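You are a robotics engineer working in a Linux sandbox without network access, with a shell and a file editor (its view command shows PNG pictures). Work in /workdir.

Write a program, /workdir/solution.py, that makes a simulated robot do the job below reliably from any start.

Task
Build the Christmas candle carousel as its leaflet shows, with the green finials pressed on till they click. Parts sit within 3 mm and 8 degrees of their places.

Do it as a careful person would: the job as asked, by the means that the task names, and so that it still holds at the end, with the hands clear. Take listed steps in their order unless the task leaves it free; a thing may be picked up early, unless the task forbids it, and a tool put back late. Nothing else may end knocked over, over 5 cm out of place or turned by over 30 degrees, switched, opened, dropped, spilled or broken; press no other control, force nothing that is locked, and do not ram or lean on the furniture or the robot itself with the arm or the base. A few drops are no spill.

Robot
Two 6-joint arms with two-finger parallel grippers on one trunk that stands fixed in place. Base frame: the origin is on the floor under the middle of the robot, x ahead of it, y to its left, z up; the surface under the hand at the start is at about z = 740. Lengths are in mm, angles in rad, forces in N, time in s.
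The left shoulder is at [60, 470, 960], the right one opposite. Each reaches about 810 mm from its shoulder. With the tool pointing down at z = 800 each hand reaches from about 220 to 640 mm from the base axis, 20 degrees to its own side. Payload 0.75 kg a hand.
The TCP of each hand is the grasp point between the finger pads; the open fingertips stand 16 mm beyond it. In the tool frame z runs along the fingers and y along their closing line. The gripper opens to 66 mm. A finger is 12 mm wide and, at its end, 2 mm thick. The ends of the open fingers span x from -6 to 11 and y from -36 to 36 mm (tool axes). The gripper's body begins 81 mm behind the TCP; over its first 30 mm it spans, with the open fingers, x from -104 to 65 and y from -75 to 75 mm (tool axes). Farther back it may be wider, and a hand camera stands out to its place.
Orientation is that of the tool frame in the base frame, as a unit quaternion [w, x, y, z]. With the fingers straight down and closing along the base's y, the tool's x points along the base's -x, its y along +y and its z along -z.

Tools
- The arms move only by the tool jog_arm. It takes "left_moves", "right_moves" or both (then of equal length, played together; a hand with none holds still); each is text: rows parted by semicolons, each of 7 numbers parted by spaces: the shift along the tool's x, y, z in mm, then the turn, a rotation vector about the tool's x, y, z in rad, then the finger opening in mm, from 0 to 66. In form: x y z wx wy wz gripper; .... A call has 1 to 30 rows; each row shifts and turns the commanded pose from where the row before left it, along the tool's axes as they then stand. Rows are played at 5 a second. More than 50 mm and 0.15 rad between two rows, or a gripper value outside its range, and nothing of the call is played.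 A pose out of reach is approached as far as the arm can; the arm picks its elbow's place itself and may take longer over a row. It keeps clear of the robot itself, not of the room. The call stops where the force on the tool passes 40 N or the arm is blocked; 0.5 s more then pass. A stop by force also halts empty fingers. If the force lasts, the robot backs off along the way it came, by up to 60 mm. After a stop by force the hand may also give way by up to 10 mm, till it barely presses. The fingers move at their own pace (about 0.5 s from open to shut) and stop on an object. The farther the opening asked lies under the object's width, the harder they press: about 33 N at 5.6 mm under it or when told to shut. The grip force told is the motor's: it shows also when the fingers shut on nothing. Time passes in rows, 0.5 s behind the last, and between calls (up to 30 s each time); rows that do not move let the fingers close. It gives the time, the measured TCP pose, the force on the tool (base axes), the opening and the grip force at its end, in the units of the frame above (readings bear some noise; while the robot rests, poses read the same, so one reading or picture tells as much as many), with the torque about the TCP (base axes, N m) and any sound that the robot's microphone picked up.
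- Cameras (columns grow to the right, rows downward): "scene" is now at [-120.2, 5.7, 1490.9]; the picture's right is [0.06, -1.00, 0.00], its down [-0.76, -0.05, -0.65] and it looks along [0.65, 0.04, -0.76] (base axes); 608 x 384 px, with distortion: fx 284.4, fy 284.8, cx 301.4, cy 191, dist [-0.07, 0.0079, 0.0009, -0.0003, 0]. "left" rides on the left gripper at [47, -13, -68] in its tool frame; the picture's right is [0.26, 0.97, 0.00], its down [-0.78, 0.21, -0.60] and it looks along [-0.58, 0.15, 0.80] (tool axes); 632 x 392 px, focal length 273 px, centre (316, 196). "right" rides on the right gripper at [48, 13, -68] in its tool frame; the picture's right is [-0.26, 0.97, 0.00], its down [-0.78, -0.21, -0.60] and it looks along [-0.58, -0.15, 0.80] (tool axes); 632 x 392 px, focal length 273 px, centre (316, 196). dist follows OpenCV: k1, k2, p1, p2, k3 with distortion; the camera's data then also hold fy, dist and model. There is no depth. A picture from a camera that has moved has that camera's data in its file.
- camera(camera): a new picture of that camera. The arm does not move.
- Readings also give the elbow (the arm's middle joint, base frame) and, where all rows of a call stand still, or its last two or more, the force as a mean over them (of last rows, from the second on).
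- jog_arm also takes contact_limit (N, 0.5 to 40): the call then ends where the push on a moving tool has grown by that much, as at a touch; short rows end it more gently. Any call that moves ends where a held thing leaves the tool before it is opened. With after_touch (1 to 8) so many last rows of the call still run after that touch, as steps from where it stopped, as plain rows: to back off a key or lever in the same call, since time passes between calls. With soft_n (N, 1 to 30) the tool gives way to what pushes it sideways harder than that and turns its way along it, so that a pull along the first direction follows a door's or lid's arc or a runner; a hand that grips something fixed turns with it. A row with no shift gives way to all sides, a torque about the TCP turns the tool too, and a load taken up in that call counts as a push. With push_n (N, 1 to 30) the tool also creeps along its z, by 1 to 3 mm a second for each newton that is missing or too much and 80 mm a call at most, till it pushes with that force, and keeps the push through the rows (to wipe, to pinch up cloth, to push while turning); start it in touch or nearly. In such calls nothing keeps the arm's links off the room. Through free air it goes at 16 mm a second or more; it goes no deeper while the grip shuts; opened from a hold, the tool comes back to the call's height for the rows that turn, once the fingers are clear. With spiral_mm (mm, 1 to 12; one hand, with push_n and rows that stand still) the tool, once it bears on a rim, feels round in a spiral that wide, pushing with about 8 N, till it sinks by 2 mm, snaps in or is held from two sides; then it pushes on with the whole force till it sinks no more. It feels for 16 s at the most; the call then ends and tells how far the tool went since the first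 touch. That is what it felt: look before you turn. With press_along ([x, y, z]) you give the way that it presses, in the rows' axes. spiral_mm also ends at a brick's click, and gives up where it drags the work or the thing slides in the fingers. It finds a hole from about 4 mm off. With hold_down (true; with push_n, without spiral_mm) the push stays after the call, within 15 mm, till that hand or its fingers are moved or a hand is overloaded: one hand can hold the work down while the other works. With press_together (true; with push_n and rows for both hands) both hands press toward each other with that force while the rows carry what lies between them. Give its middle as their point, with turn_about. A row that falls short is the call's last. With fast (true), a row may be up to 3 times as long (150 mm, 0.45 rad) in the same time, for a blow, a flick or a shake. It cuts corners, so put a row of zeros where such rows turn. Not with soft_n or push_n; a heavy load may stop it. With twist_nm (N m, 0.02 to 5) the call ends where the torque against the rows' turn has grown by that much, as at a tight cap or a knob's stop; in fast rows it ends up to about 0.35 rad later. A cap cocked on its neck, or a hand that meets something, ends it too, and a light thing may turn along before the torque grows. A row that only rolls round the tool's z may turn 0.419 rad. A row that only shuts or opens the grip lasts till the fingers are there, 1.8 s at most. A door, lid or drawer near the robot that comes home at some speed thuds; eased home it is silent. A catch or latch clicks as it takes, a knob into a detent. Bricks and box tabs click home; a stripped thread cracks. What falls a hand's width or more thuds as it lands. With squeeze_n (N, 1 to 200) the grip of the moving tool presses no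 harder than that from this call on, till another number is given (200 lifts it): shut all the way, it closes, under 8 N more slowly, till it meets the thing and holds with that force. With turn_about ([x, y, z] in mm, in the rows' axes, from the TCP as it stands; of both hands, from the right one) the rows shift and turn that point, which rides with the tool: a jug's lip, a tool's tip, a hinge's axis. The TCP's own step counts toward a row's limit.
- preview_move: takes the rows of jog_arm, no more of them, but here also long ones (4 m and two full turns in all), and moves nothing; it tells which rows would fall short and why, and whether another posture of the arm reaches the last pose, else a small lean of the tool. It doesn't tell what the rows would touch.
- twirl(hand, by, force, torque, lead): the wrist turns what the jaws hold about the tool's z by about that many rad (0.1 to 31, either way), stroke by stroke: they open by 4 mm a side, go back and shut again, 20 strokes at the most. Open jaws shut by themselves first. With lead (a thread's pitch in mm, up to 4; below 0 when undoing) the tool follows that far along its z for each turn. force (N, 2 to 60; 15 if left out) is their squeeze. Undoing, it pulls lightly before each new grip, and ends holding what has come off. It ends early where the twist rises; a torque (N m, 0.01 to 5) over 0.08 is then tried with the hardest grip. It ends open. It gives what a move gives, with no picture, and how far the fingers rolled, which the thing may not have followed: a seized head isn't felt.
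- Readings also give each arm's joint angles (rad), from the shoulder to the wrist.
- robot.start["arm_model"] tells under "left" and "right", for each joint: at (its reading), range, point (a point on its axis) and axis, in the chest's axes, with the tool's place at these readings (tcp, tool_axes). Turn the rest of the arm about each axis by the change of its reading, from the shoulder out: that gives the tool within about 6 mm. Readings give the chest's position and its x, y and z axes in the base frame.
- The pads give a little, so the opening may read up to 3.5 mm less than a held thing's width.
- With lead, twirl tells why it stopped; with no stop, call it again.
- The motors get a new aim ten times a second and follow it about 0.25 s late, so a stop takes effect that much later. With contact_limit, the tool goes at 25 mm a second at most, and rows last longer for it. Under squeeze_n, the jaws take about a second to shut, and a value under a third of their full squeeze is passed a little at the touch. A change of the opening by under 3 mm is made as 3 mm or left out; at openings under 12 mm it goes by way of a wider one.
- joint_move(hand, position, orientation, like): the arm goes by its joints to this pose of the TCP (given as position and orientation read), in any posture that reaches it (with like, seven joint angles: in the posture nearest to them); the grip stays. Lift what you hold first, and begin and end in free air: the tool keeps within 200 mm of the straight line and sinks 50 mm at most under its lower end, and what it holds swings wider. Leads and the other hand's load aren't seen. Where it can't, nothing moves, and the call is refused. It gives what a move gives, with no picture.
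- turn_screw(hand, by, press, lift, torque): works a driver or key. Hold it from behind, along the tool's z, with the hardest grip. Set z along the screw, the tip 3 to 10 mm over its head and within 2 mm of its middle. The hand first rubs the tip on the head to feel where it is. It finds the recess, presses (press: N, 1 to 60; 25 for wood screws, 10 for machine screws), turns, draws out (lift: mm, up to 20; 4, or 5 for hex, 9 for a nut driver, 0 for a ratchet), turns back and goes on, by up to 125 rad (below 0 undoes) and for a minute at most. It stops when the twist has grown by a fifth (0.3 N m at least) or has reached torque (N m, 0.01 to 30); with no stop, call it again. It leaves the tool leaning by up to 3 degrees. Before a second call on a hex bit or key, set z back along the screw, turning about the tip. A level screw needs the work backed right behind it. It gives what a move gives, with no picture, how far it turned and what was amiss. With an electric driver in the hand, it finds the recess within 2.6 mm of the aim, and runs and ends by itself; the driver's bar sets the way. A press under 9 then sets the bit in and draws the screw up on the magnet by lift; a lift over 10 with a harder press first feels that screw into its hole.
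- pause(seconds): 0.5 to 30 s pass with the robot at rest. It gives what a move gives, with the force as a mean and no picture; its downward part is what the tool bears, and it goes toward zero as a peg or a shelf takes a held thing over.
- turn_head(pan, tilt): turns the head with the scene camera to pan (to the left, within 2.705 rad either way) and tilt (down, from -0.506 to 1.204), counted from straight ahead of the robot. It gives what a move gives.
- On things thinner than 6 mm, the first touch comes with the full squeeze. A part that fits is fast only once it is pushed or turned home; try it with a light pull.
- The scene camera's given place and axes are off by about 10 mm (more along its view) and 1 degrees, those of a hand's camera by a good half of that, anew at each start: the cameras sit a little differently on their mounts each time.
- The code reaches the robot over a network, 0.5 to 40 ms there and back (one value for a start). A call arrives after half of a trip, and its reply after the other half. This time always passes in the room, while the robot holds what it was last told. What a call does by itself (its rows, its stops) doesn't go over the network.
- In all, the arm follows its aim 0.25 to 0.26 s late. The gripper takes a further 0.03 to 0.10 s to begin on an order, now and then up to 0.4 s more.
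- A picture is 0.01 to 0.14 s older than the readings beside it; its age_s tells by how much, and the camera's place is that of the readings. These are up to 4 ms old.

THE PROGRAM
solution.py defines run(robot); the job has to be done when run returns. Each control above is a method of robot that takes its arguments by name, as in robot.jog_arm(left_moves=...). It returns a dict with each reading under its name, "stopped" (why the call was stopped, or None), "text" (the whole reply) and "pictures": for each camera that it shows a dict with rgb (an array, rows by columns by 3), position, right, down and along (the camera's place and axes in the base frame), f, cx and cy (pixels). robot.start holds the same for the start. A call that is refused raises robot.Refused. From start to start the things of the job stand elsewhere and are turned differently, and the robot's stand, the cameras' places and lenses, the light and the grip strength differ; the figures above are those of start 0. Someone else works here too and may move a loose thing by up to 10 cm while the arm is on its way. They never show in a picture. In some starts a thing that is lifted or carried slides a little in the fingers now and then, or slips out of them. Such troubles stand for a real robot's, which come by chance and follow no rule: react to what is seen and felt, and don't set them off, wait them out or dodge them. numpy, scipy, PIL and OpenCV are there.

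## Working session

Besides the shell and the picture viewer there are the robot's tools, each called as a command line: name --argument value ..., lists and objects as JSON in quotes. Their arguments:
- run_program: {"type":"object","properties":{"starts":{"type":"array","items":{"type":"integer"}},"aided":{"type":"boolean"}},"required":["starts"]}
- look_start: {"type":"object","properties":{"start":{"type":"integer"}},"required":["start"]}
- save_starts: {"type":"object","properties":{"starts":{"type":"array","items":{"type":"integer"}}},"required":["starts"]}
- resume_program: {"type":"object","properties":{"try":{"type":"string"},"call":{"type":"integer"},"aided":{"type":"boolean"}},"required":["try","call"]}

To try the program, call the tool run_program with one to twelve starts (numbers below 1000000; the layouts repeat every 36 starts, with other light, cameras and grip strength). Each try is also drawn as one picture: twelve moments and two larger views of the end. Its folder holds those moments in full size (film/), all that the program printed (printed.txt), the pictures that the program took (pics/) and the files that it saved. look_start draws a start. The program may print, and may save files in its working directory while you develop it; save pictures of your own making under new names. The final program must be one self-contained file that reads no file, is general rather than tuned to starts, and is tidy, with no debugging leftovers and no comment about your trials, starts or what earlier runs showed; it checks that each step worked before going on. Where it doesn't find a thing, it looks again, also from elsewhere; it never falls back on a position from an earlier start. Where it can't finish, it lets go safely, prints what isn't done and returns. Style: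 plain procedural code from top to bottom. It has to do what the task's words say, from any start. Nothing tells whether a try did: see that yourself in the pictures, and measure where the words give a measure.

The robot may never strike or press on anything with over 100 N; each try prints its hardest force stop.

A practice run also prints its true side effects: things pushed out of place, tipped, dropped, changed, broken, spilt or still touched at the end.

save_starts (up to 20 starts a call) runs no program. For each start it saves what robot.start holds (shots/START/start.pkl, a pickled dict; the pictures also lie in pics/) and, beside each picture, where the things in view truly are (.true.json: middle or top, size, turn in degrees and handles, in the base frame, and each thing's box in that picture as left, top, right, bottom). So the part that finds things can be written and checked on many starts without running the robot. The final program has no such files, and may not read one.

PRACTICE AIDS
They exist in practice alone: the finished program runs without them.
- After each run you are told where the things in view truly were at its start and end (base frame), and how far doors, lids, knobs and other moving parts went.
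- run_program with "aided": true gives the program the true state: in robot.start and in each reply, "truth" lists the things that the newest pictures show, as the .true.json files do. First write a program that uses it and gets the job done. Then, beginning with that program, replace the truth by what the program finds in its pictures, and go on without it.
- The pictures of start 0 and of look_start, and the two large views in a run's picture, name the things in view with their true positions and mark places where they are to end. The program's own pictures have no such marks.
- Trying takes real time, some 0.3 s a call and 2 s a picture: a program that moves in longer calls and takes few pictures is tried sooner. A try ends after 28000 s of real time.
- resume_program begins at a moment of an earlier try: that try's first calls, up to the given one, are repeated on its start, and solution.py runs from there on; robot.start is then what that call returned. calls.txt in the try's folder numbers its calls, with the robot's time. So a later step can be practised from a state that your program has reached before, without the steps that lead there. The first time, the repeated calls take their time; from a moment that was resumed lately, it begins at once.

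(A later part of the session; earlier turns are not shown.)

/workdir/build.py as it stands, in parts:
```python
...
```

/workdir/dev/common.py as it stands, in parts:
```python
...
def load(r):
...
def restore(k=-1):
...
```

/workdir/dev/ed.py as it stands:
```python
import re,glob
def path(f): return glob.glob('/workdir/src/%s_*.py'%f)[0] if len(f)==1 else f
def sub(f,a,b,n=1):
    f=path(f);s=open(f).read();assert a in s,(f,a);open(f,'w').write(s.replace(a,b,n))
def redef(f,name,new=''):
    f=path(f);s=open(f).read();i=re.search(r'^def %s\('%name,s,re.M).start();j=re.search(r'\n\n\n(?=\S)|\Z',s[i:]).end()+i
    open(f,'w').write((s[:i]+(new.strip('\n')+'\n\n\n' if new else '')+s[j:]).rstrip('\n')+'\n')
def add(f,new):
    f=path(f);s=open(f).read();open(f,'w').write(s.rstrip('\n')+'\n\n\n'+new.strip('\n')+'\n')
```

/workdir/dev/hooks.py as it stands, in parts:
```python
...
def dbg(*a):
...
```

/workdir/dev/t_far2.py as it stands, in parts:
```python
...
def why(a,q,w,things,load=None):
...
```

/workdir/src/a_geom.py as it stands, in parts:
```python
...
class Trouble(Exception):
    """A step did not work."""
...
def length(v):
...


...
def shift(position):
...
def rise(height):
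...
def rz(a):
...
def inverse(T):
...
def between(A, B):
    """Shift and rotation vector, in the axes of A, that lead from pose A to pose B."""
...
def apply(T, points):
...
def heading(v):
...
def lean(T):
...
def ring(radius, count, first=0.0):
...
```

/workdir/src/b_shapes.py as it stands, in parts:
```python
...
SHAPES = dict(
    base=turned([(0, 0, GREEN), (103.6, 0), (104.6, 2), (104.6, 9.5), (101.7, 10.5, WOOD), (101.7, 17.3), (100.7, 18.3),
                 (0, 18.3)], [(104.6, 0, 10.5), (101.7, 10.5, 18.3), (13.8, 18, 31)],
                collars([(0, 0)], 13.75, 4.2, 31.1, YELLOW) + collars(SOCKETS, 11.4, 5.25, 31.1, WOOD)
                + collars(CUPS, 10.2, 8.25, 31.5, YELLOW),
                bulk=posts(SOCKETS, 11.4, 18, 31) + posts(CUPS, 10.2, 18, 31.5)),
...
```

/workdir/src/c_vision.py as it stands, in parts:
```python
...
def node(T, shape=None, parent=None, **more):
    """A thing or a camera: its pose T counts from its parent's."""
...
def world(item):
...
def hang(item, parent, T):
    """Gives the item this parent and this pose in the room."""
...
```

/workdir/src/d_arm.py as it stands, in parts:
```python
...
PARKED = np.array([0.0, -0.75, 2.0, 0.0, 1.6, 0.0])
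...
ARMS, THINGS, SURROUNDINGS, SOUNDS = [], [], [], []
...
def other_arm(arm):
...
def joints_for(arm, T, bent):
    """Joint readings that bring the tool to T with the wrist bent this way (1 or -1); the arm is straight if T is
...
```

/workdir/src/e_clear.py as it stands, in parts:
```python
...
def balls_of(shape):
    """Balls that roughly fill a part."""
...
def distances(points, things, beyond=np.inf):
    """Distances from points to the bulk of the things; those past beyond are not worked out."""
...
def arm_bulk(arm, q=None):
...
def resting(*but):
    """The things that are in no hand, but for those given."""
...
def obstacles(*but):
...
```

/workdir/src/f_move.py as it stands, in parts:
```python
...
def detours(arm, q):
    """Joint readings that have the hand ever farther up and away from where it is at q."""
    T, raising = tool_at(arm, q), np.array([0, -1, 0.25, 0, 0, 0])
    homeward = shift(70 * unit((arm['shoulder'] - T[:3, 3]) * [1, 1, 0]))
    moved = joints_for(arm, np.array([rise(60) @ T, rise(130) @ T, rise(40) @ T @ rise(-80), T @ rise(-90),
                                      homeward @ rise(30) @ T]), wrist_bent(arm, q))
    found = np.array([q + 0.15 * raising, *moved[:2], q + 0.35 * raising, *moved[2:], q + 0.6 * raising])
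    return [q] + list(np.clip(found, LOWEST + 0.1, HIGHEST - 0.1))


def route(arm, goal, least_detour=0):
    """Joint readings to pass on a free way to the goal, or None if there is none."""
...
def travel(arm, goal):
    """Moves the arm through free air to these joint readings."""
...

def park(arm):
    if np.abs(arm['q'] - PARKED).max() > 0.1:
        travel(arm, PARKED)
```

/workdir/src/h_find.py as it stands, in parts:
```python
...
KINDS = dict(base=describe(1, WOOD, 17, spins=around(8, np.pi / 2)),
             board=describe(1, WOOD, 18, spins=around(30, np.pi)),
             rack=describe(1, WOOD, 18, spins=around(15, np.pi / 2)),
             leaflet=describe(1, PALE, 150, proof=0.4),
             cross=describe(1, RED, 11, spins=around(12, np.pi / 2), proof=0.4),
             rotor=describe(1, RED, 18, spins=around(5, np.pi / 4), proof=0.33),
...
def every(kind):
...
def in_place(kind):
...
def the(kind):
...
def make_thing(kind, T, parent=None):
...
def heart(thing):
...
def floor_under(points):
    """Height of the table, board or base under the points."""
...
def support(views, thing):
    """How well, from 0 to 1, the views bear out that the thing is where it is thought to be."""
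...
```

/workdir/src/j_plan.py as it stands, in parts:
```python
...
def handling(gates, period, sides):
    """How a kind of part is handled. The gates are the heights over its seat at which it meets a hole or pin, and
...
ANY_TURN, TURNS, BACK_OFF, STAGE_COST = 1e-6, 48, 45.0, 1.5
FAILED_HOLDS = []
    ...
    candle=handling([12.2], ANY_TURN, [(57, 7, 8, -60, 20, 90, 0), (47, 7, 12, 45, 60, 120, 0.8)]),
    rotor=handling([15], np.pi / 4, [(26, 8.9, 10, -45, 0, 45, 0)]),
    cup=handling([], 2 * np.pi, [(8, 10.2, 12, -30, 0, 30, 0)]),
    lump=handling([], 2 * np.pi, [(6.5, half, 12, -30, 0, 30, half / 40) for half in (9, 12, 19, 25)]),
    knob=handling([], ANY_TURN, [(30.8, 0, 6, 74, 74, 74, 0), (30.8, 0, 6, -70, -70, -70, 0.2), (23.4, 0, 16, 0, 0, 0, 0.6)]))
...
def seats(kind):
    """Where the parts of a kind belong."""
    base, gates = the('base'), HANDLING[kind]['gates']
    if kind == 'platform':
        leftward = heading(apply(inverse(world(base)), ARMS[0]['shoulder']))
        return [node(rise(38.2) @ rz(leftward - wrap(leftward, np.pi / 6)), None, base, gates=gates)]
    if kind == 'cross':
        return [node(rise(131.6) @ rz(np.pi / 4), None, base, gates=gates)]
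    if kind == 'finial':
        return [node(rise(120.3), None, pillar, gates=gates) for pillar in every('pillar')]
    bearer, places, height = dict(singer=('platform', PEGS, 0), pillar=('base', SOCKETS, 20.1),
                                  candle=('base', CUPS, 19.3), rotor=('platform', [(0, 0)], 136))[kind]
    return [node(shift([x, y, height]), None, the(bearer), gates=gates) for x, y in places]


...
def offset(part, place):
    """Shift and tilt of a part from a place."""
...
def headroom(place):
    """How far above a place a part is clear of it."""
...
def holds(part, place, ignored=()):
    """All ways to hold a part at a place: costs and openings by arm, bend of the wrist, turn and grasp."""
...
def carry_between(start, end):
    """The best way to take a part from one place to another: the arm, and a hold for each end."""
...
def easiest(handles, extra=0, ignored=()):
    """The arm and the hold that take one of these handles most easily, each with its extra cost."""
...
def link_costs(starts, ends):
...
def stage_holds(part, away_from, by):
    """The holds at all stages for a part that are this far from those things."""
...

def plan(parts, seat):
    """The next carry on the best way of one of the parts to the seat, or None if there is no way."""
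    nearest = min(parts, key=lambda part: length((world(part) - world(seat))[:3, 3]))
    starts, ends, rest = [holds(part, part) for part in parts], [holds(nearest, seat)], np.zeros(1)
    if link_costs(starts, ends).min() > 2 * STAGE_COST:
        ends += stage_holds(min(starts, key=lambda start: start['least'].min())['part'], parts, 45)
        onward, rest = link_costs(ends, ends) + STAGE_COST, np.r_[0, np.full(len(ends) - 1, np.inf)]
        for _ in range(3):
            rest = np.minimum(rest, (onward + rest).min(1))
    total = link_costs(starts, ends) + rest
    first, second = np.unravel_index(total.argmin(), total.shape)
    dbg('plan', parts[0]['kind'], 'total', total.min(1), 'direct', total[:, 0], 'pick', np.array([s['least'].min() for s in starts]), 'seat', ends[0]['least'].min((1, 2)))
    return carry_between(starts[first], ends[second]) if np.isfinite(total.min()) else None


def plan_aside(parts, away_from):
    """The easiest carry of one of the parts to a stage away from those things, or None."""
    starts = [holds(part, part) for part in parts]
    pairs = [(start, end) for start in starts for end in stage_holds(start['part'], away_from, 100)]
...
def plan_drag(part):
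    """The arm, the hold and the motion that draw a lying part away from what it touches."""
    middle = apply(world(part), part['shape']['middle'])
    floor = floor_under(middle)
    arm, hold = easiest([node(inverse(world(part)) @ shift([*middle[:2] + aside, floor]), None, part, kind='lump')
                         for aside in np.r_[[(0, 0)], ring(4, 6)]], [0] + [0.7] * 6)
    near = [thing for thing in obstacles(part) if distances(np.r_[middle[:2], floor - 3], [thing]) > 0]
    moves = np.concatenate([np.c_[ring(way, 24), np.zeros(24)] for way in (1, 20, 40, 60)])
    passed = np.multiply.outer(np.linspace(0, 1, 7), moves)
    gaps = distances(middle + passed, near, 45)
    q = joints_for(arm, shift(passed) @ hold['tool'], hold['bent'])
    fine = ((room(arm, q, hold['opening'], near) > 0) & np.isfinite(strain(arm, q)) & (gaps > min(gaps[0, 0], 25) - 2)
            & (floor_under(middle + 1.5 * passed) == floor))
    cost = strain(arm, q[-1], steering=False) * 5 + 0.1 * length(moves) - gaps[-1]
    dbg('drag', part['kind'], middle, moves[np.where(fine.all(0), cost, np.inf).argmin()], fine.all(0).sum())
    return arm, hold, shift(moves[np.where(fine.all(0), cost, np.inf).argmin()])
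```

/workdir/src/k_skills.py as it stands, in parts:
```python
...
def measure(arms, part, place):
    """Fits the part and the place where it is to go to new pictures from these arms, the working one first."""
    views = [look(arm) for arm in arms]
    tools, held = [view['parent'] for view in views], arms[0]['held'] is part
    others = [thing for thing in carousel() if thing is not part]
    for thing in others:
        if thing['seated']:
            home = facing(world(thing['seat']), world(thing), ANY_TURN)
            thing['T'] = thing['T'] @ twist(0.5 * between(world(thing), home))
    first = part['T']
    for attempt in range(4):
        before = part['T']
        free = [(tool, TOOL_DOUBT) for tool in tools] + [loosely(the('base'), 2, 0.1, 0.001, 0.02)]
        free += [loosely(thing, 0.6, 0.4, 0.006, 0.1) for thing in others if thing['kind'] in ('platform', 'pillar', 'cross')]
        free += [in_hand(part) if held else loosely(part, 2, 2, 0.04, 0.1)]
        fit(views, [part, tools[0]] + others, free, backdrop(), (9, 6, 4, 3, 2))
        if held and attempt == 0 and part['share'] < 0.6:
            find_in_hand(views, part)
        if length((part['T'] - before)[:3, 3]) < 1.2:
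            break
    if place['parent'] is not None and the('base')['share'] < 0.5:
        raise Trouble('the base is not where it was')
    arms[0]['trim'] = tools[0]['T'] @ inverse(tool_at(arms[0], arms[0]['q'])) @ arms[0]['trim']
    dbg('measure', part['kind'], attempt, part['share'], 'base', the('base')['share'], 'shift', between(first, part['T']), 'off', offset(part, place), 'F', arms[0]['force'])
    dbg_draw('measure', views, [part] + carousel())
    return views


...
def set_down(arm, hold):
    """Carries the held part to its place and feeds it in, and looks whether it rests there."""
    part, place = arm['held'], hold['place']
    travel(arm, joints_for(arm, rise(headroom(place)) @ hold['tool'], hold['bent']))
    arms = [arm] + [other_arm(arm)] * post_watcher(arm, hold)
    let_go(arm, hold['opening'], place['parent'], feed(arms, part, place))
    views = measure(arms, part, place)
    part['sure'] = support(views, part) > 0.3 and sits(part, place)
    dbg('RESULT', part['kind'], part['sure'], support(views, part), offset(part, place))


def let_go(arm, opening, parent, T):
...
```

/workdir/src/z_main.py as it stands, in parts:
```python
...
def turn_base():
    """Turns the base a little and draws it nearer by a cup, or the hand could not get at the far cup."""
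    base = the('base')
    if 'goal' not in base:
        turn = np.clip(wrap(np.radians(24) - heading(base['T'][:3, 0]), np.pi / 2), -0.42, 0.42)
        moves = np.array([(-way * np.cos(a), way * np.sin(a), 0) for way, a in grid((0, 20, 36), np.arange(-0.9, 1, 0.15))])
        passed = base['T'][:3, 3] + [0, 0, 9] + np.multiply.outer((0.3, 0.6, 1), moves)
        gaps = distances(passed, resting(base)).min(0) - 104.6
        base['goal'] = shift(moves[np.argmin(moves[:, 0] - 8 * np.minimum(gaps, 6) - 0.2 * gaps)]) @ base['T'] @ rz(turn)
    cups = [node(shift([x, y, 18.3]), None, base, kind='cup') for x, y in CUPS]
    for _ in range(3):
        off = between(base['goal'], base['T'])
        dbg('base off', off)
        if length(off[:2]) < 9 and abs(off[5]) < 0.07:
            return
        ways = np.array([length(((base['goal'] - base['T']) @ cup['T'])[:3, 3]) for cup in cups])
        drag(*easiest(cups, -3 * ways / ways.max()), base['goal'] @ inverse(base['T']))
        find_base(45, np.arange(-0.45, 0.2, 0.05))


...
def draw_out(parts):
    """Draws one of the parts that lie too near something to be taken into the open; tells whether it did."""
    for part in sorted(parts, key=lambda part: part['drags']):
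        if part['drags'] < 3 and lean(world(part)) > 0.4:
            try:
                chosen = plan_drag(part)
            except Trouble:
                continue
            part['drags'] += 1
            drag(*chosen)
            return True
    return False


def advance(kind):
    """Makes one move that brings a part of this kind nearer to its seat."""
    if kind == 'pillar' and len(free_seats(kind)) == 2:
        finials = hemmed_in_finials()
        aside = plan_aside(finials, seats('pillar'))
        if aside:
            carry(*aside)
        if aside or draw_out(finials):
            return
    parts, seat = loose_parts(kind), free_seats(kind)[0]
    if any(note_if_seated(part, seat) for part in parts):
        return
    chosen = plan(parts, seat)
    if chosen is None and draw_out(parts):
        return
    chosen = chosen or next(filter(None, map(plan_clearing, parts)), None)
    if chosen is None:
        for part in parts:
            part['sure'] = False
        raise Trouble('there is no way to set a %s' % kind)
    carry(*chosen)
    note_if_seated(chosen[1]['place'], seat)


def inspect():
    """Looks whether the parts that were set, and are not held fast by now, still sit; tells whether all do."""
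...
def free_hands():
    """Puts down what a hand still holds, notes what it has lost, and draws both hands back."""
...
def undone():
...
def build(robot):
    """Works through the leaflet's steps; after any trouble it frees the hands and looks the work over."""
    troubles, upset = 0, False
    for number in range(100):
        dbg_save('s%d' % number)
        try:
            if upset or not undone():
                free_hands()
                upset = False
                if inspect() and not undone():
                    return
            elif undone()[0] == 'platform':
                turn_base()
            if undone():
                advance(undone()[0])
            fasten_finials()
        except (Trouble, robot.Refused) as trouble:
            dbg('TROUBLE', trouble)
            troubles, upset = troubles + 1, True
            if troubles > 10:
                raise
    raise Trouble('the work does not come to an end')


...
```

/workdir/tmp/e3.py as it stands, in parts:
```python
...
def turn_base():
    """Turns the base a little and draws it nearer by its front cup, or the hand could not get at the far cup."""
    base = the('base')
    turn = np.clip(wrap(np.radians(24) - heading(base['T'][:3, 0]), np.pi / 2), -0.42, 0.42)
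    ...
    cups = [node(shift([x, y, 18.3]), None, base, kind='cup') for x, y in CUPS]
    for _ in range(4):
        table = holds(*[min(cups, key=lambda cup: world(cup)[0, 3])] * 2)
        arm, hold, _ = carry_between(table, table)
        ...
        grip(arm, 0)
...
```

```bash
cd /workdir && sed -n 188,277p src/c_vision.py
```

```text
    bend = np.minimum(before[best] - 2 * here[best] + after[best], -1e-9)
    offset = steps[best[1]] + np.clip(0.25 * (before[best] - after[best]) / bend, -0.25, 0.25)
    return offset, np.clip((here[best] - 0.03) / 0.12, 0, 1) * (merit[best] > 0)


def fit(views, things, free, scene=(), reaches=(6, 4, 3, 2, 2)):
    """Moves the free nodes, given as (node, spread of shift and turn in its own axes), till
    the edges of the things lie on those in the views. Notes in each thing which share of
    its edges was found, and returns the covariance of the free poses."""
    scene = list(things) + [other for other in scene if not among(other, things)]
    priors = [item['T'].copy() for item, _ in free]
    stiffness = np.zeros((6 * len(free),) * 2)
    for k, (_, sigma) in enumerate(free):
        sigma = np.asarray(sigma, float)
        stiffness[6 * k:6 * k + 6, 6 * k:6 * k + 6] = np.linalg.inv(sigma if sigma.ndim == 2 else np.diag(sigma ** 2))
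    normal = stiffness
    for reach in reaches:
        matches = []
        for view in views:
            for thing in things:
                edges = edges_of(view, thing, scene, 4.0 if reach > 3 else 2.5)
                if len(edges['local']):
                    pixels = project(view, apply(inverse(world(view)) @ world(thing), edges['local']))
                    offset, weight = find_edges(view, edges, pixels, reach)
                    matches.append((view, thing, edges, (pixels * edges['normals']).sum(1) + offset, weight))
        for softness in (0.6, 0.35, 0.25):
            for thing in things:
                thing.update(edge_count=0, edge_hits=0.0, share=0.0)
            normal = stiffness.copy()
            pull = -stiffness @ np.concatenate([between(prior, item['T']) for prior, (item, _) in zip(priors, free)])
            for view, thing, edges, found, weight in matches:
                to_camera = inverse(world(view))
                points = apply(to_camera @ world(thing), edges['local'])
                n = edges['normals']
                miss = found - (project(view, points) * n).sum(1)
                slope = np.c_[n, -(n * points[:, :2]).sum(1) / points[:, 2]] * view['f'] / points[:, 2:]
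                rows = np.zeros((len(n), len(pull)))
                for k, (item, _) in enumerate(free):
                    sign = among(item, lineage(thing)) - among(item, lineage(view))
                    if sign:
                        T = to_camera @ world(item)
                        rows[:, 6 * k:6 * k + 3] = sign * slope @ T[:3, :3]
                        rows[:, 6 * k + 3:6 * k + 6] = sign * np.cross(points - T[:3, 3], slope) @ T[:3, :3]
                worth = np.where(edges['crease'], 0.4, 1.0)
                trust = worth * weight / (1 + (miss / (softness * reach)) ** 2) / EDGE_NOISE ** 2
                swell = trust * edges['outward']
                weighted = rows.T * trust - np.outer(swell @ rows, swell) / (np.abs(swell).sum() + BLOOM ** -2)
                normal += weighted @ rows
                pull += weighted @ miss
                thing['edge_count'] += worth.sum()
                thing['edge_hits'] += (worth * np.minimum(2 * weight, 1) * (np.abs(miss) < 1)).sum()
                thing['share'] = thing['edge_hits'] / thing['edge_count']
            step = np.linalg.solve(normal, pull)
            for k, (item, _) in enumerate(free):
                item['T'] = item['T'] @ twist(step[6 * k:6 * k + 6])
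    return np.linalg.inv(normal)


def edge_scores(view, edges, pixels):
    """Mean distinctness of edges at other places (edges by places by 2)."""
    n = edges['normals'].astype(np.float32)[:, None]
    change = lookup(view['across'], pixels) * n[..., :1] + lookup(view['downward'], pixels) * n[..., 1:]
    worth = np.where(edges['crease'], 0.4, 1.0)
    return worth @ np.minimum(edge_strength(change, edges['colours']) / 0.12, 1) / worth.sum()


def colour_bits(image):
    """For each pixel, one bit for every colour that it may be."""
    hue, strength, light = np.moveaxis(cv2.cvtColor(image + 2, cv2.COLOR_RGB2HSV), -1, 0)
    tinted = strength * light > 7
    masks = {RED: tinted & (np.abs(wrap(hue + 5, 360)) < 18) & (strength > 0.24),
             GREEN: (strength * light > 3) & (np.abs(hue - 127) < 51) & (strength > 0.18),
             BLACK: (light < 40) | (light < 85) & (strength < 0.35),
             YELLOW: (np.abs(hue - 42) < 11) & (strength > 0.62),
             WOOD: tinted & (np.abs(hue - 33) < 18) & (strength > 0.21),
             CREAM: (np.abs(hue - 34) < 20) & (strength > 0.09) & (strength < 0.47) & (light > 35),
             PALE: (strength < 0.4) & (light > 35)}
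    return sum(mask.astype(np.uint8) << colour for colour, mask in masks.items())


def make_view(rgb, f, centre, T, parent=None):
    """A picture with its camera, prepared for the search for edges."""
    image = rgb.astype(np.float32)
    smooth, soft = cv2.GaussianBlur(image, (0, 0), 0.7), cv2.GaussianBlur(image, (0, 0), 1.2)
    level = cv2.GaussianBlur(image.mean(2), (0, 0), 3)[..., None] + 25
    free = np.zeros(rgb.shape[:2], bool)
    free[4:-4, 4:-4] = True
    return node(T, None, parent, f=f, centre=np.array(centre, float), free=free, smooth=smooth,
                colours=colour_bits(smooth), across=cv2.Sobel(soft, cv2.CV_32F, 1, 0) / 8 / level,
                downward=cv2.Sobel(soft, cv2.CV_32F, 0, 1) / 8 / level)
```

View /workdir/runs/026_start122/film.png

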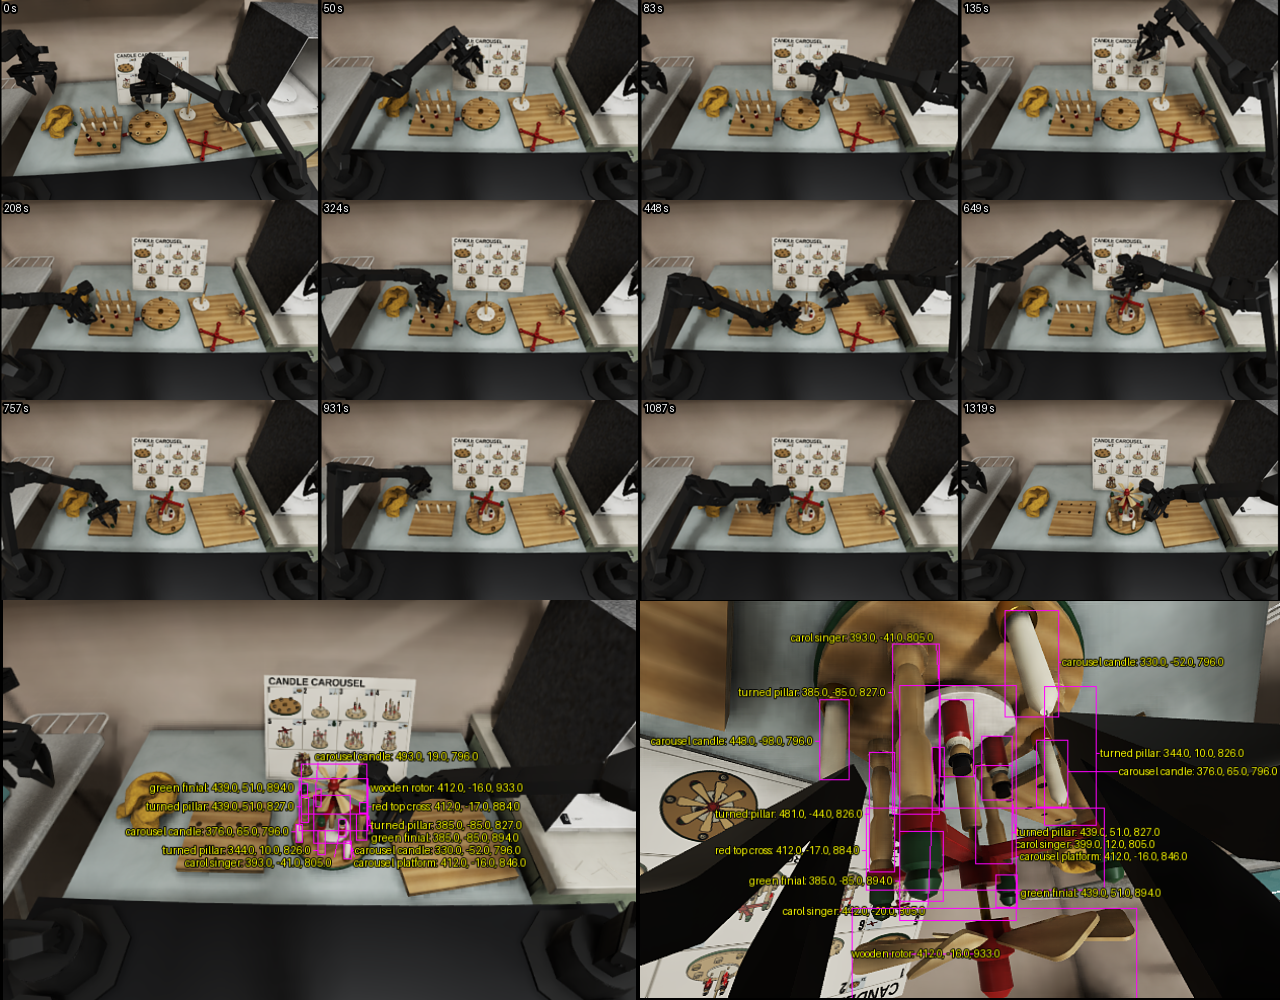

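```bash
cd /workdir/dev && grep -n "combinations" ../src/*.py; python3 - <<'EOF'
from ed import *
redef('f','park','''
def park(arm):
    """Draws an arm back, and first the other one if that is in its way."""
    if np.abs(arm['q'] - PARKED).max() > 0.1:
        if other_arm(arm)['held'] is None and route(arm, PARKED) is None:
            travel(other_arm(arm), PARKED)
        travel(arm, PARKED)
''')
sub('k',"""    dbg('RESULT', part['kind'], part['sure'], support(views, part), offset(part, place))
""","""    dbg('RESULT', part['kind'], part['sure'], support(views, part), offset(part, place))
    park(other_arm(arm))
""")
sub('k',"""    if place['parent'] is not None and the('base')['share'] < 0.5:
""","""    if place['parent'] is not None and max(thing['share'] for thing in every('base') + in_place('cross')) < 0.5:
""")
sub('j',"[(0, 0)], 136))","[(0, 0)], 138.3))")
sub('j',"rotor=handling([15]","rotor=handling([14.5]")
redef('j','plan','''
def plan(parts, seat):
    """The next carry on the best way of one of the parts to the seat, or None if there is no way. Near parts go
    first, since they may be in the hand's way later."""
    starts, goals, stops = [holds(part, part) for part in parts], [holds(part, seat) for part in parts], []
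    total = np.diag(link_costs(starts, goals))[:, None]
    if total.min() > 2 * STAGE_COST:
        stops = stage_holds(min(starts, key=lambda start: start['least'].min())['part'], parts, 45)
    if stops:
        onward, rest = link_costs(stops, stops) + STAGE_COST, link_costs(goals, stops) + STAGE_COST
        for _ in range(2):
            rest = np.minimum(rest, (rest[:, None] + onward).min(2))
        total = np.c_[total, link_costs(starts, stops) + rest]
    total = total + [[0.002 * length(heart(part) - world(seat)[:3, 3])] for part in parts]
    first, second = np.unravel_index(total.argmin(), total.shape)
    dbg('plan', parts[0]['kind'], 'total', total.min(1), 'direct', total[:, 0], 'pick', np.array([s['least'].min() for s in starts]), 'seat', goals[first]['least'].min((1, 2)))
    return carry_between(starts[first], [goals[first], *stops][second]) if np.isfinite(total.min()) else None
''')
redef('j','plan_clearing','''
def lumps(part):
    """Handles by which a lying part can be dragged however it lies: one at its middle, the others round that."""
    if lean(world(part)) < 0.4 or part['drags'] > 2:
        return []
    middle = apply(world(part), part['shape']['middle'])
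    return [node(inverse(world(part)) @ shift([*middle[:2] + aside, floor_under(middle)]), None, part, kind='lump')
            for aside in np.r_[[(0, 0)], ring(4, 6)]]


def plan_clearing(part):
    """A carry that takes a loose neighbour out of the way to a part, or None if that is of no use."""
    gap = lambda other: length((heart(other) - heart(part))[:2])
    cost = lambda gone: min(holds(handle, handle, gone)['least'].min() + 4 * (handle is not part)
                            for handle in [part] + lumps(part))
    group = [other for other in resting(part) if other['kind'] in ('pillar', 'candle', 'singer', 'finial')
             and not other['seated'] and gap(other) < 160]
    for other in sorted(group, key=gap, reverse=True):
        fewer = [thing for thing in group if thing is not other]
        if cost(fewer) <= cost(group) + 2:
            group = fewer
    dbg('clearing', [(other['kind'], heart(other).round()) for other in group])
    return plan_aside(group, [part])
''')
sub('j',"""    arm, hold = easiest([node(inverse(world(part)) @ shift([*middle[:2] + aside, floor]), None, part, kind='lump')
                         for aside in np.r_[[(0, 0)], ring(4, 6)]], [0] + [0.7] * 6)
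""","""    arm, hold = easiest(lumps(part), [0] + [0.7] * 6)
""")
sub('j',"(6.5, half, 12, -30, 0, 30, half / 40)","(6.5, half, 12, -45, 0, 45, half / 40)")
sub('z',"if part['drags'] < 3 and lean(world(part)) > 0.4:","if lumps(part):")
sub('z',"np.radians(24) - heading(base['T'][:3, 0]), np.pi / 2), -0.42, 0.42)","0.47 - heading(base['T'][:3, 0]), np.pi / 2), -0.46, 0.46)")
sub('z',"""    for _ in range(3):
        off = between(base['goal']""","""    for _ in range(4):
        off = between(base['goal']""")
sub('z',"length(off[:2]) < 9 and abs(off[5]) < 0.07","length(off[:2]) < 7 and abs(off[5]) < 0.03")
EOF
grep -n "combinations" ../src/*.py; grep -n "def heart" -A5 ../src/*.py; grep -n "def standing_on" -A14 ../src/h_find.py;  grep -n "^KINDS" -A14 ../src/h_find.py; grep -n "def make_thing" -A6 ../src/*.py
```

```text
../src/a_geom.py:8:from itertools import combinations
../src/a_geom.py:101:    """All combinations of the values, one in a row."""
../src/j_plan.py:199:    groups = [group for count in range(4) for group in combinations(near, count)]
../src/a_geom.py:8:from itertools import combinations
../src/a_geom.py:101:    """All combinations of the values, one in a row."""
../src/h_find.py:57:def heart(thing):
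../src/h_find.py-58-    return apply(world(thing), [0, 0, KINDS[thing['kind']]['heart']])
../src/h_find.py-59-
../src/h_find.py-60-
../src/h_find.py-61-def loosely(thing, sideways, upward, tilt, spin):
../src/h_find.py-62-    """A thing with the spread of its pose, given in the room's axes, as fit wants it."""
25:def standing_on(kind, T, floor):
26-    """The pose T, raised or lowered till a thing of this kind touches the floor."""
27-    radius, height = SHAPES[kind]['cones'][:, 4:6].T
28-    return rise(floor - (height * T[2, 2] - radius * np.sin(lean(T))).min(initial=0) - T[2, 3]) @ T
29-
30-
31-def stances(kind):
32-    """The ways in which a thing of this kind may rest on a floor at height 0."""
33-    about, found = KINDS[kind], []
34-    for tilt in about['tilts']:
35-        headings = around(int(np.sin(tilt) * (8 + SHAPES[kind]['reach'] / 2))) if tilt else about['spins']
36-        floors = {0, -about['depth'] * (tilt < 0.2)}
37-        found += [standing_on(kind, rz(a) @ ry(tilt), floor) for a in headings for floor in floors]
38-    return np.array(found)
39-
11:KINDS = dict(base=describe(1, WOOD, 17, spins=around(8, np.pi / 2)),
12-             board=describe(1, WOOD, 18, spins=around(30, np.pi)),
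13-             rack=describe(1, WOOD, 18, spins=around(15, np.pi / 2)),
14-             leaflet=describe(1, PALE, 150, proof=0.4),
15-             cross=describe(1, RED, 11, spins=around(12, np.pi / 2), proof=0.4),
16-             rotor=describe(1, RED, 18, spins=around(5, np.pi / 4), proof=0.33),
17-             platform=describe(1, WOOD, 40, (0, 15), around(8, 2 * np.pi / 3), depth=11.5),
18-             pillar=describe(4, WOOD, 85, (0, 9, 90), depth=11.8, proof=0.7),
19-             candle=describe(4, CREAM, 37, (0, 90), depth=11.8, proof=0.58),
20-             singer=describe(3, RED, 14, (0, 91.5, 36, 62, 118, 145)),
21-             finial=describe(4, GREEN, 10, (0, 99, 50, 140)))
22-TOOL_DOUBT = np.array([0.6, 0.6, 0.6, 0.002, 0.002, 0.002])
23-
24-
25-def standing_on(kind, T, floor):
../src/h_find.py:53:def make_thing(kind, T, parent=None):
../src/h_find.py-54-    return node(T, SHAPES[kind], parent, kind=kind, seated=False, sure=False, drags=0, presses=0)
../src/h_find.py-55-
../src/h_find.py-56-
../src/h_find.py-57-def heart(thing):
../src/h_find.py-58-    return apply(world(thing), [0, 0, KINDS[thing['kind']]['heart']])
../src/h_find.py-59-
```

```bash
cd /workdir/dev && sed -i '/^from itertools import combinations/d' ../src/a_geom.py && python3 - <<'EOF'
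from ed import *
sub('z',"""                if inspect() and not undone():
                    return
""","""                if inspect() and not undone():
                    return free_hands()
""")
EOF
cat > t_mc.py <<'EOF'
# t_mc.py first last [v]: plans whole jobs on scattered layouts without vision
import common
from common import *
G=vars(common)
RUNS=['25_%d'%s for s in range(100,112)]+['26_%d'%s for s in range(112,124)]
if not os.path.exists('/workdir/tmp/mc.pkl'):
    S=[];P=dict(singer=[],finial=[])
    for r in RUNS:
        D=load(r);restore('found');S.append([s for s in D['states'] if s[0]=='found'][0])
        for k in P: P[k]+=[shift(-the('rack')['T'][:3,3])@world(t) for t in every(k)]
    pickle.dump((S,P),open('/workdir/tmp/mc.pkl','wb'))
S,P=pickle.load(open('/workdir/tmp/mc.pkl','rb'))
EV=[]
def goto(arm,q,what):
    if route(arm,q) is None: EV.append('NOROUTE '+what);raise Trouble('no route '+what)
    arm['q']=q
def s_carry(arm,take,put):
    part=take['place'];FAILED_HOLDS.append(take['tool'])
    for a in ARMS: a['q']=PARKED.copy();a['trim']=np.eye(4)
    keep=part['parent'],part['T']
    try:
        arm['width']=take['opening'];goto(arm,joints_for(arm,take['tool']@rise(-BACK_OFF),take['bent']),'to '+part['kind'])
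        part.setdefault('home',node(world(part),gates=[]))
        hang(part,node(take['tool']),world(part));arm['held']=part;arm['width']=part['width']=take['width']
        arm['q']=joints_for(arm,rise(headroom(part))@take['tool'],take['bent']);FAILED_HOLDS[-1]=put['tool']
        goto(arm,joints_for(arm,rise(headroom(put['place']))@put['tool'],put['bent']),'with '+part['kind'])
    except Trouble:
        part['parent'],part['T']=keep;arm['held']=None;raise
    hang(part,put['place']['parent'],put['tool']@part['T']);arm['held']=None;FAILED_HOLDS.pop();part['sure']=True
    if not put['place']['gates']: EV.append('stage-'+part['kind'])
def s_drag(arm,hold,motion):
    t=hold['place']['parent'];hang(t,None,motion@world(t))
    if t['kind']!='base': EV.append('drag-'+t['kind'])
def s_loose(kind):
    for p in every(kind): p['sure']=True
    return [p for p in every(kind) if not p['seated']]
G.update(carry=s_carry,drag=s_drag,loose_parts=s_loose,find_base=lambda *a:None)
def layout(seed):
    rng=np.random.default_rng(seed);common.D=dict(states=[S[seed%len(S)]]);restore(0);FAILED_HOLDS.clear();EV.clear()
    THINGS[:]=[t for t in THINGS if t['kind'] not in P];c=the('rack')['T'][:3,3]
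    for k in P:
        while len(every(k))<KINDS[k]['count']:
            T=P[k][rng.integers(len(P[k]))].copy();m=apply(T,SHAPES[k]['middle']);out=np.abs(m[:2]).max()>107
            if rng.random()<.5: M=np.diag([1,-1,1,1.]);T=M@T@M
            if out and rng.random()<.3: T=rz(rng.integers(4)*np.pi/2)@T
            m=apply(T,SHAPES[k]['middle']);j=rng.normal(0,15,3)*[1,1,0]
            if out: j[np.abs(m[:2]).argmax()]=0
            T=shift(c+j)@T;t=make_thing(k,T);b=balls_of(t['shape']);pts=apply(T,b[:,:3])
            if (np.abs(m+j)[:2].max()>107)!=out or np.abs(m+j)[:2].min()>107 and abs(lean(T)-1.6)>.3: continue
            if (distances(pts,[o for o in THINGS if o['kind']!='rack']+SURROUNDINGS[1:])-b[:,3]).min()<1 or (distances(pts,every('rack'))-b[:,3]).min()<-3: continue
            THINGS.append(t)
def job():
    bad=0
    turn_base()
    for n in range(60):
        if not undone(): return 'ok'
        try: advance(undone()[0])
        except Trouble as e:
            bad+=1
            if 'no way to' in str(e) or bad>6: return 'FAIL %s %s'%(e,[((heart(p)-the('rack')['T'][:3,3]).round(),round(np.degrees(lean(world(p)))),round(np.degrees(heading(world(p)[:3,2])))) for p in s_loose(undone()[0])])
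    return 'FAIL endless'
if __name__=='__main__':
    if len(sys.argv)>3: G['dbg']=lambda *a: a and a[0] is not None and a[0] is not False and a[0] is not np.False_ and print('   ',*a)
    for seed in range(int(sys.argv[1]),int(sys.argv[2])):
        t0=time.time();layout(seed);r=job();print(seed,RUNS[seed%24],r,' '.join(EV),'%.0fs'%(time.time()-t0),flush=True)
EOF
export OMP_NUM_THREADS=1; python3 t_mc.py 0 3
```

```text
0 25_100 ok stage-singer stage-finial drag-finial NOROUTE to rotor NOROUTE to rotor NOROUTE to rotor NOROUTE to rotor NOROUTE to rotor NOROUTE to rotor 79s
1 25_101 ok stage-finial stage-finial drag-finial stage-finial 56s
2 25_102 ok stage-finial 33s
```

```bash
cd /workdir/dev && export OMP_NUM_THREADS=1 && cat > t_x.py <<'EOF'
from t_mc import *
from t_far2 import why
layout(0);p=the('rotor');print(world(p)[:3,3]);tb=holds(p,p);arm,h=easiest([p]);print(arm['name'],h['tool'].round(2))
q=joints_for(arm,h['tool']@rise(-BACK_OFF),h['bent']);print(q)
for a in ARMS: a['q']=PARKED.copy()
for qq in (PARKED,q): print(why(arm,qq,h['opening'],obstacles()+arm_bulk(other_arm(arm))))
print(route(arm,q))
for s in SURROUNDINGS: print(s['T'][:3,3],s['shape']['bulk'][:2])
EOF
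python3 t_x.py; python3 t_mc.py 0 1 v | tail -22 | cut -c1-200
```

```text
[ 508.46 -374.    760.17]
right [[  -0.98   -0.21   -0.02  511.74]
 [  -0.21    0.98    0.01 -373.66]
 [   0.02    0.01   -1.    796.1 ]
 [   0.      0.      0.      1.  ]]
[ 0.2   0.54  1.54  0.04  1.08 -0.04]
[]
[]
None
[560.   0. 740.] [[  0   0 400 900   0 -40   0]]
[  0.   0. 740.] [[  0   0 175 560   0   0 160]]
[ 60. 470. 960.] [[  0   0  60  60   0 -80  45]]
[  60. -470.  960.] [[  0   0  60  60   0 -80  45]]
[ 711.2  -688.54  740.  ] [[  0   0 300 200   0   0 600]]
[0. 0. 0.] [[420. 448.   0.   0.  11. 740. 795.]
 [420. 464.   0.   0.  11. 740. 805.]]
    ('route room', 'right', 0.3, array([9.8, 9.8]))
    plan rotor total [1.29] direct [1.29] pick [0.09] seat [0.25 0.19]
    hold rotor right at [ 508. -374.  760.] lean 1 grasp 8 alpha 15 bent 1 open 33.8 cost 0.30626734369247366
    hold rotor right at [407. -14. 916.] lean 0 grasp 8 alpha 15 bent 1 open 33.8 cost 0.188898520265246
    ('route room', 'right', 0.3, array([9.8, 9.8]))
    plan rotor total [1.36] direct [1.36] pick [0.09] seat [0.25 0.19]
    hold rotor right at [ 508. -374.  760.] lean 1 grasp 4 alpha 15 bent 1 open 33.8 cost 0.20922688433984415
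    hold rotor right at [407. -14. 916.] lean 0 grasp 4 alpha 15 bent 1 open 33.8 cost 0.3534928451938748
    ('route room', 'right', 0.3, array([9.8, 9.8]))
    plan rotor total [1.37] direct [1.37] pick [0.16] seat [0.25 0.19]
    hold rotor right at [ 508. -374.  760.] lean 1 grasp 8 alpha 15 bent 1 open 33.8 cost 0.38432042534230937
    hold rotor right at [407. -14. 916.] lean 0 grasp 8 alpha 15 bent 1 open 33.8 cost 0.188898520265246
    ('route room', 'right', 0.3, array([9.8, 9.8]))
    plan rotor total [1.41] direct [1.41] pick [0.16] seat [0.25 0.19]
    hold rotor right at [ 508. -374.  760.] lean 1 grasp 8 alpha 15 bent 1 open 33.8 cost 0.4185103167366271
    hold rotor right at [407. -14. 916.] lean 0 grasp 8 alpha 15 bent 1 open 33.8 cost 0.1880422929466945
    ('route room', 'right', 0.3, array([9.8 , 6.47]))
    plan rotor total [1.42] direct [1.42] pick [0.16] seat [0.25 0.19]
    hold rotor right at [ 508. -374.  760.] lean 1 grasp 4 alpha 15 bent 1 open 33.8 cost 0.27200318875542684
    hold rotor right at [407. -14. 916.] lean 0 grasp 4 alpha 15 bent 1 open 33.8 cost 0.3534928451938748
    ('route room', 'right', np.float64(0.46326681646073536), array([9.8, 9.8]))
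0 25_100 ok stage-singer stage-finial drag-finial NOROUTE to rotor NOROUTE to rotor NOROUTE to rotor NOROUTE to rotor NOROUTE to rotor NOROUTE to rotor 94s
```

```bash
cd /workdir/dev && export OMP_NUM_THREADS=1 && python3 - <<'EOF'
from ed import *
sub('f',"""    found = np.array([q + 0.15 * raising, *moved[:2], q + 0.35 * raising, *moved[2:], q + 0.6 * raising])
""","""    folded = np.r_[q[0], PARKED[1:3], q[3:]]
    found = np.array([q + 0.15 * raising, *moved[:2], q + 0.35 * raising, *moved[2:], q + 0.6 * raising, folded])
""")
EOF
python3 t_mc.py 0 1; cd ..; python3 build.py dev; cd dev; nohup python3 t_mc.py 3 60 > ../tmp/mc_a.txt 2>&1 &
cd /workdir/dev; nohup python3 t_mc.py 60 120 > ../tmp/mc_b.txt 2>&1 &
sleep 500; cat /workdir/tmp/mc_?.txt
```

```text
0 25_100 ok stage-singer stage-finial drag-finial 85s
2132 lines
Still running in the background as job /tmp/bash_jobs.1000/5cec7e82c047 (pid 9175).
```

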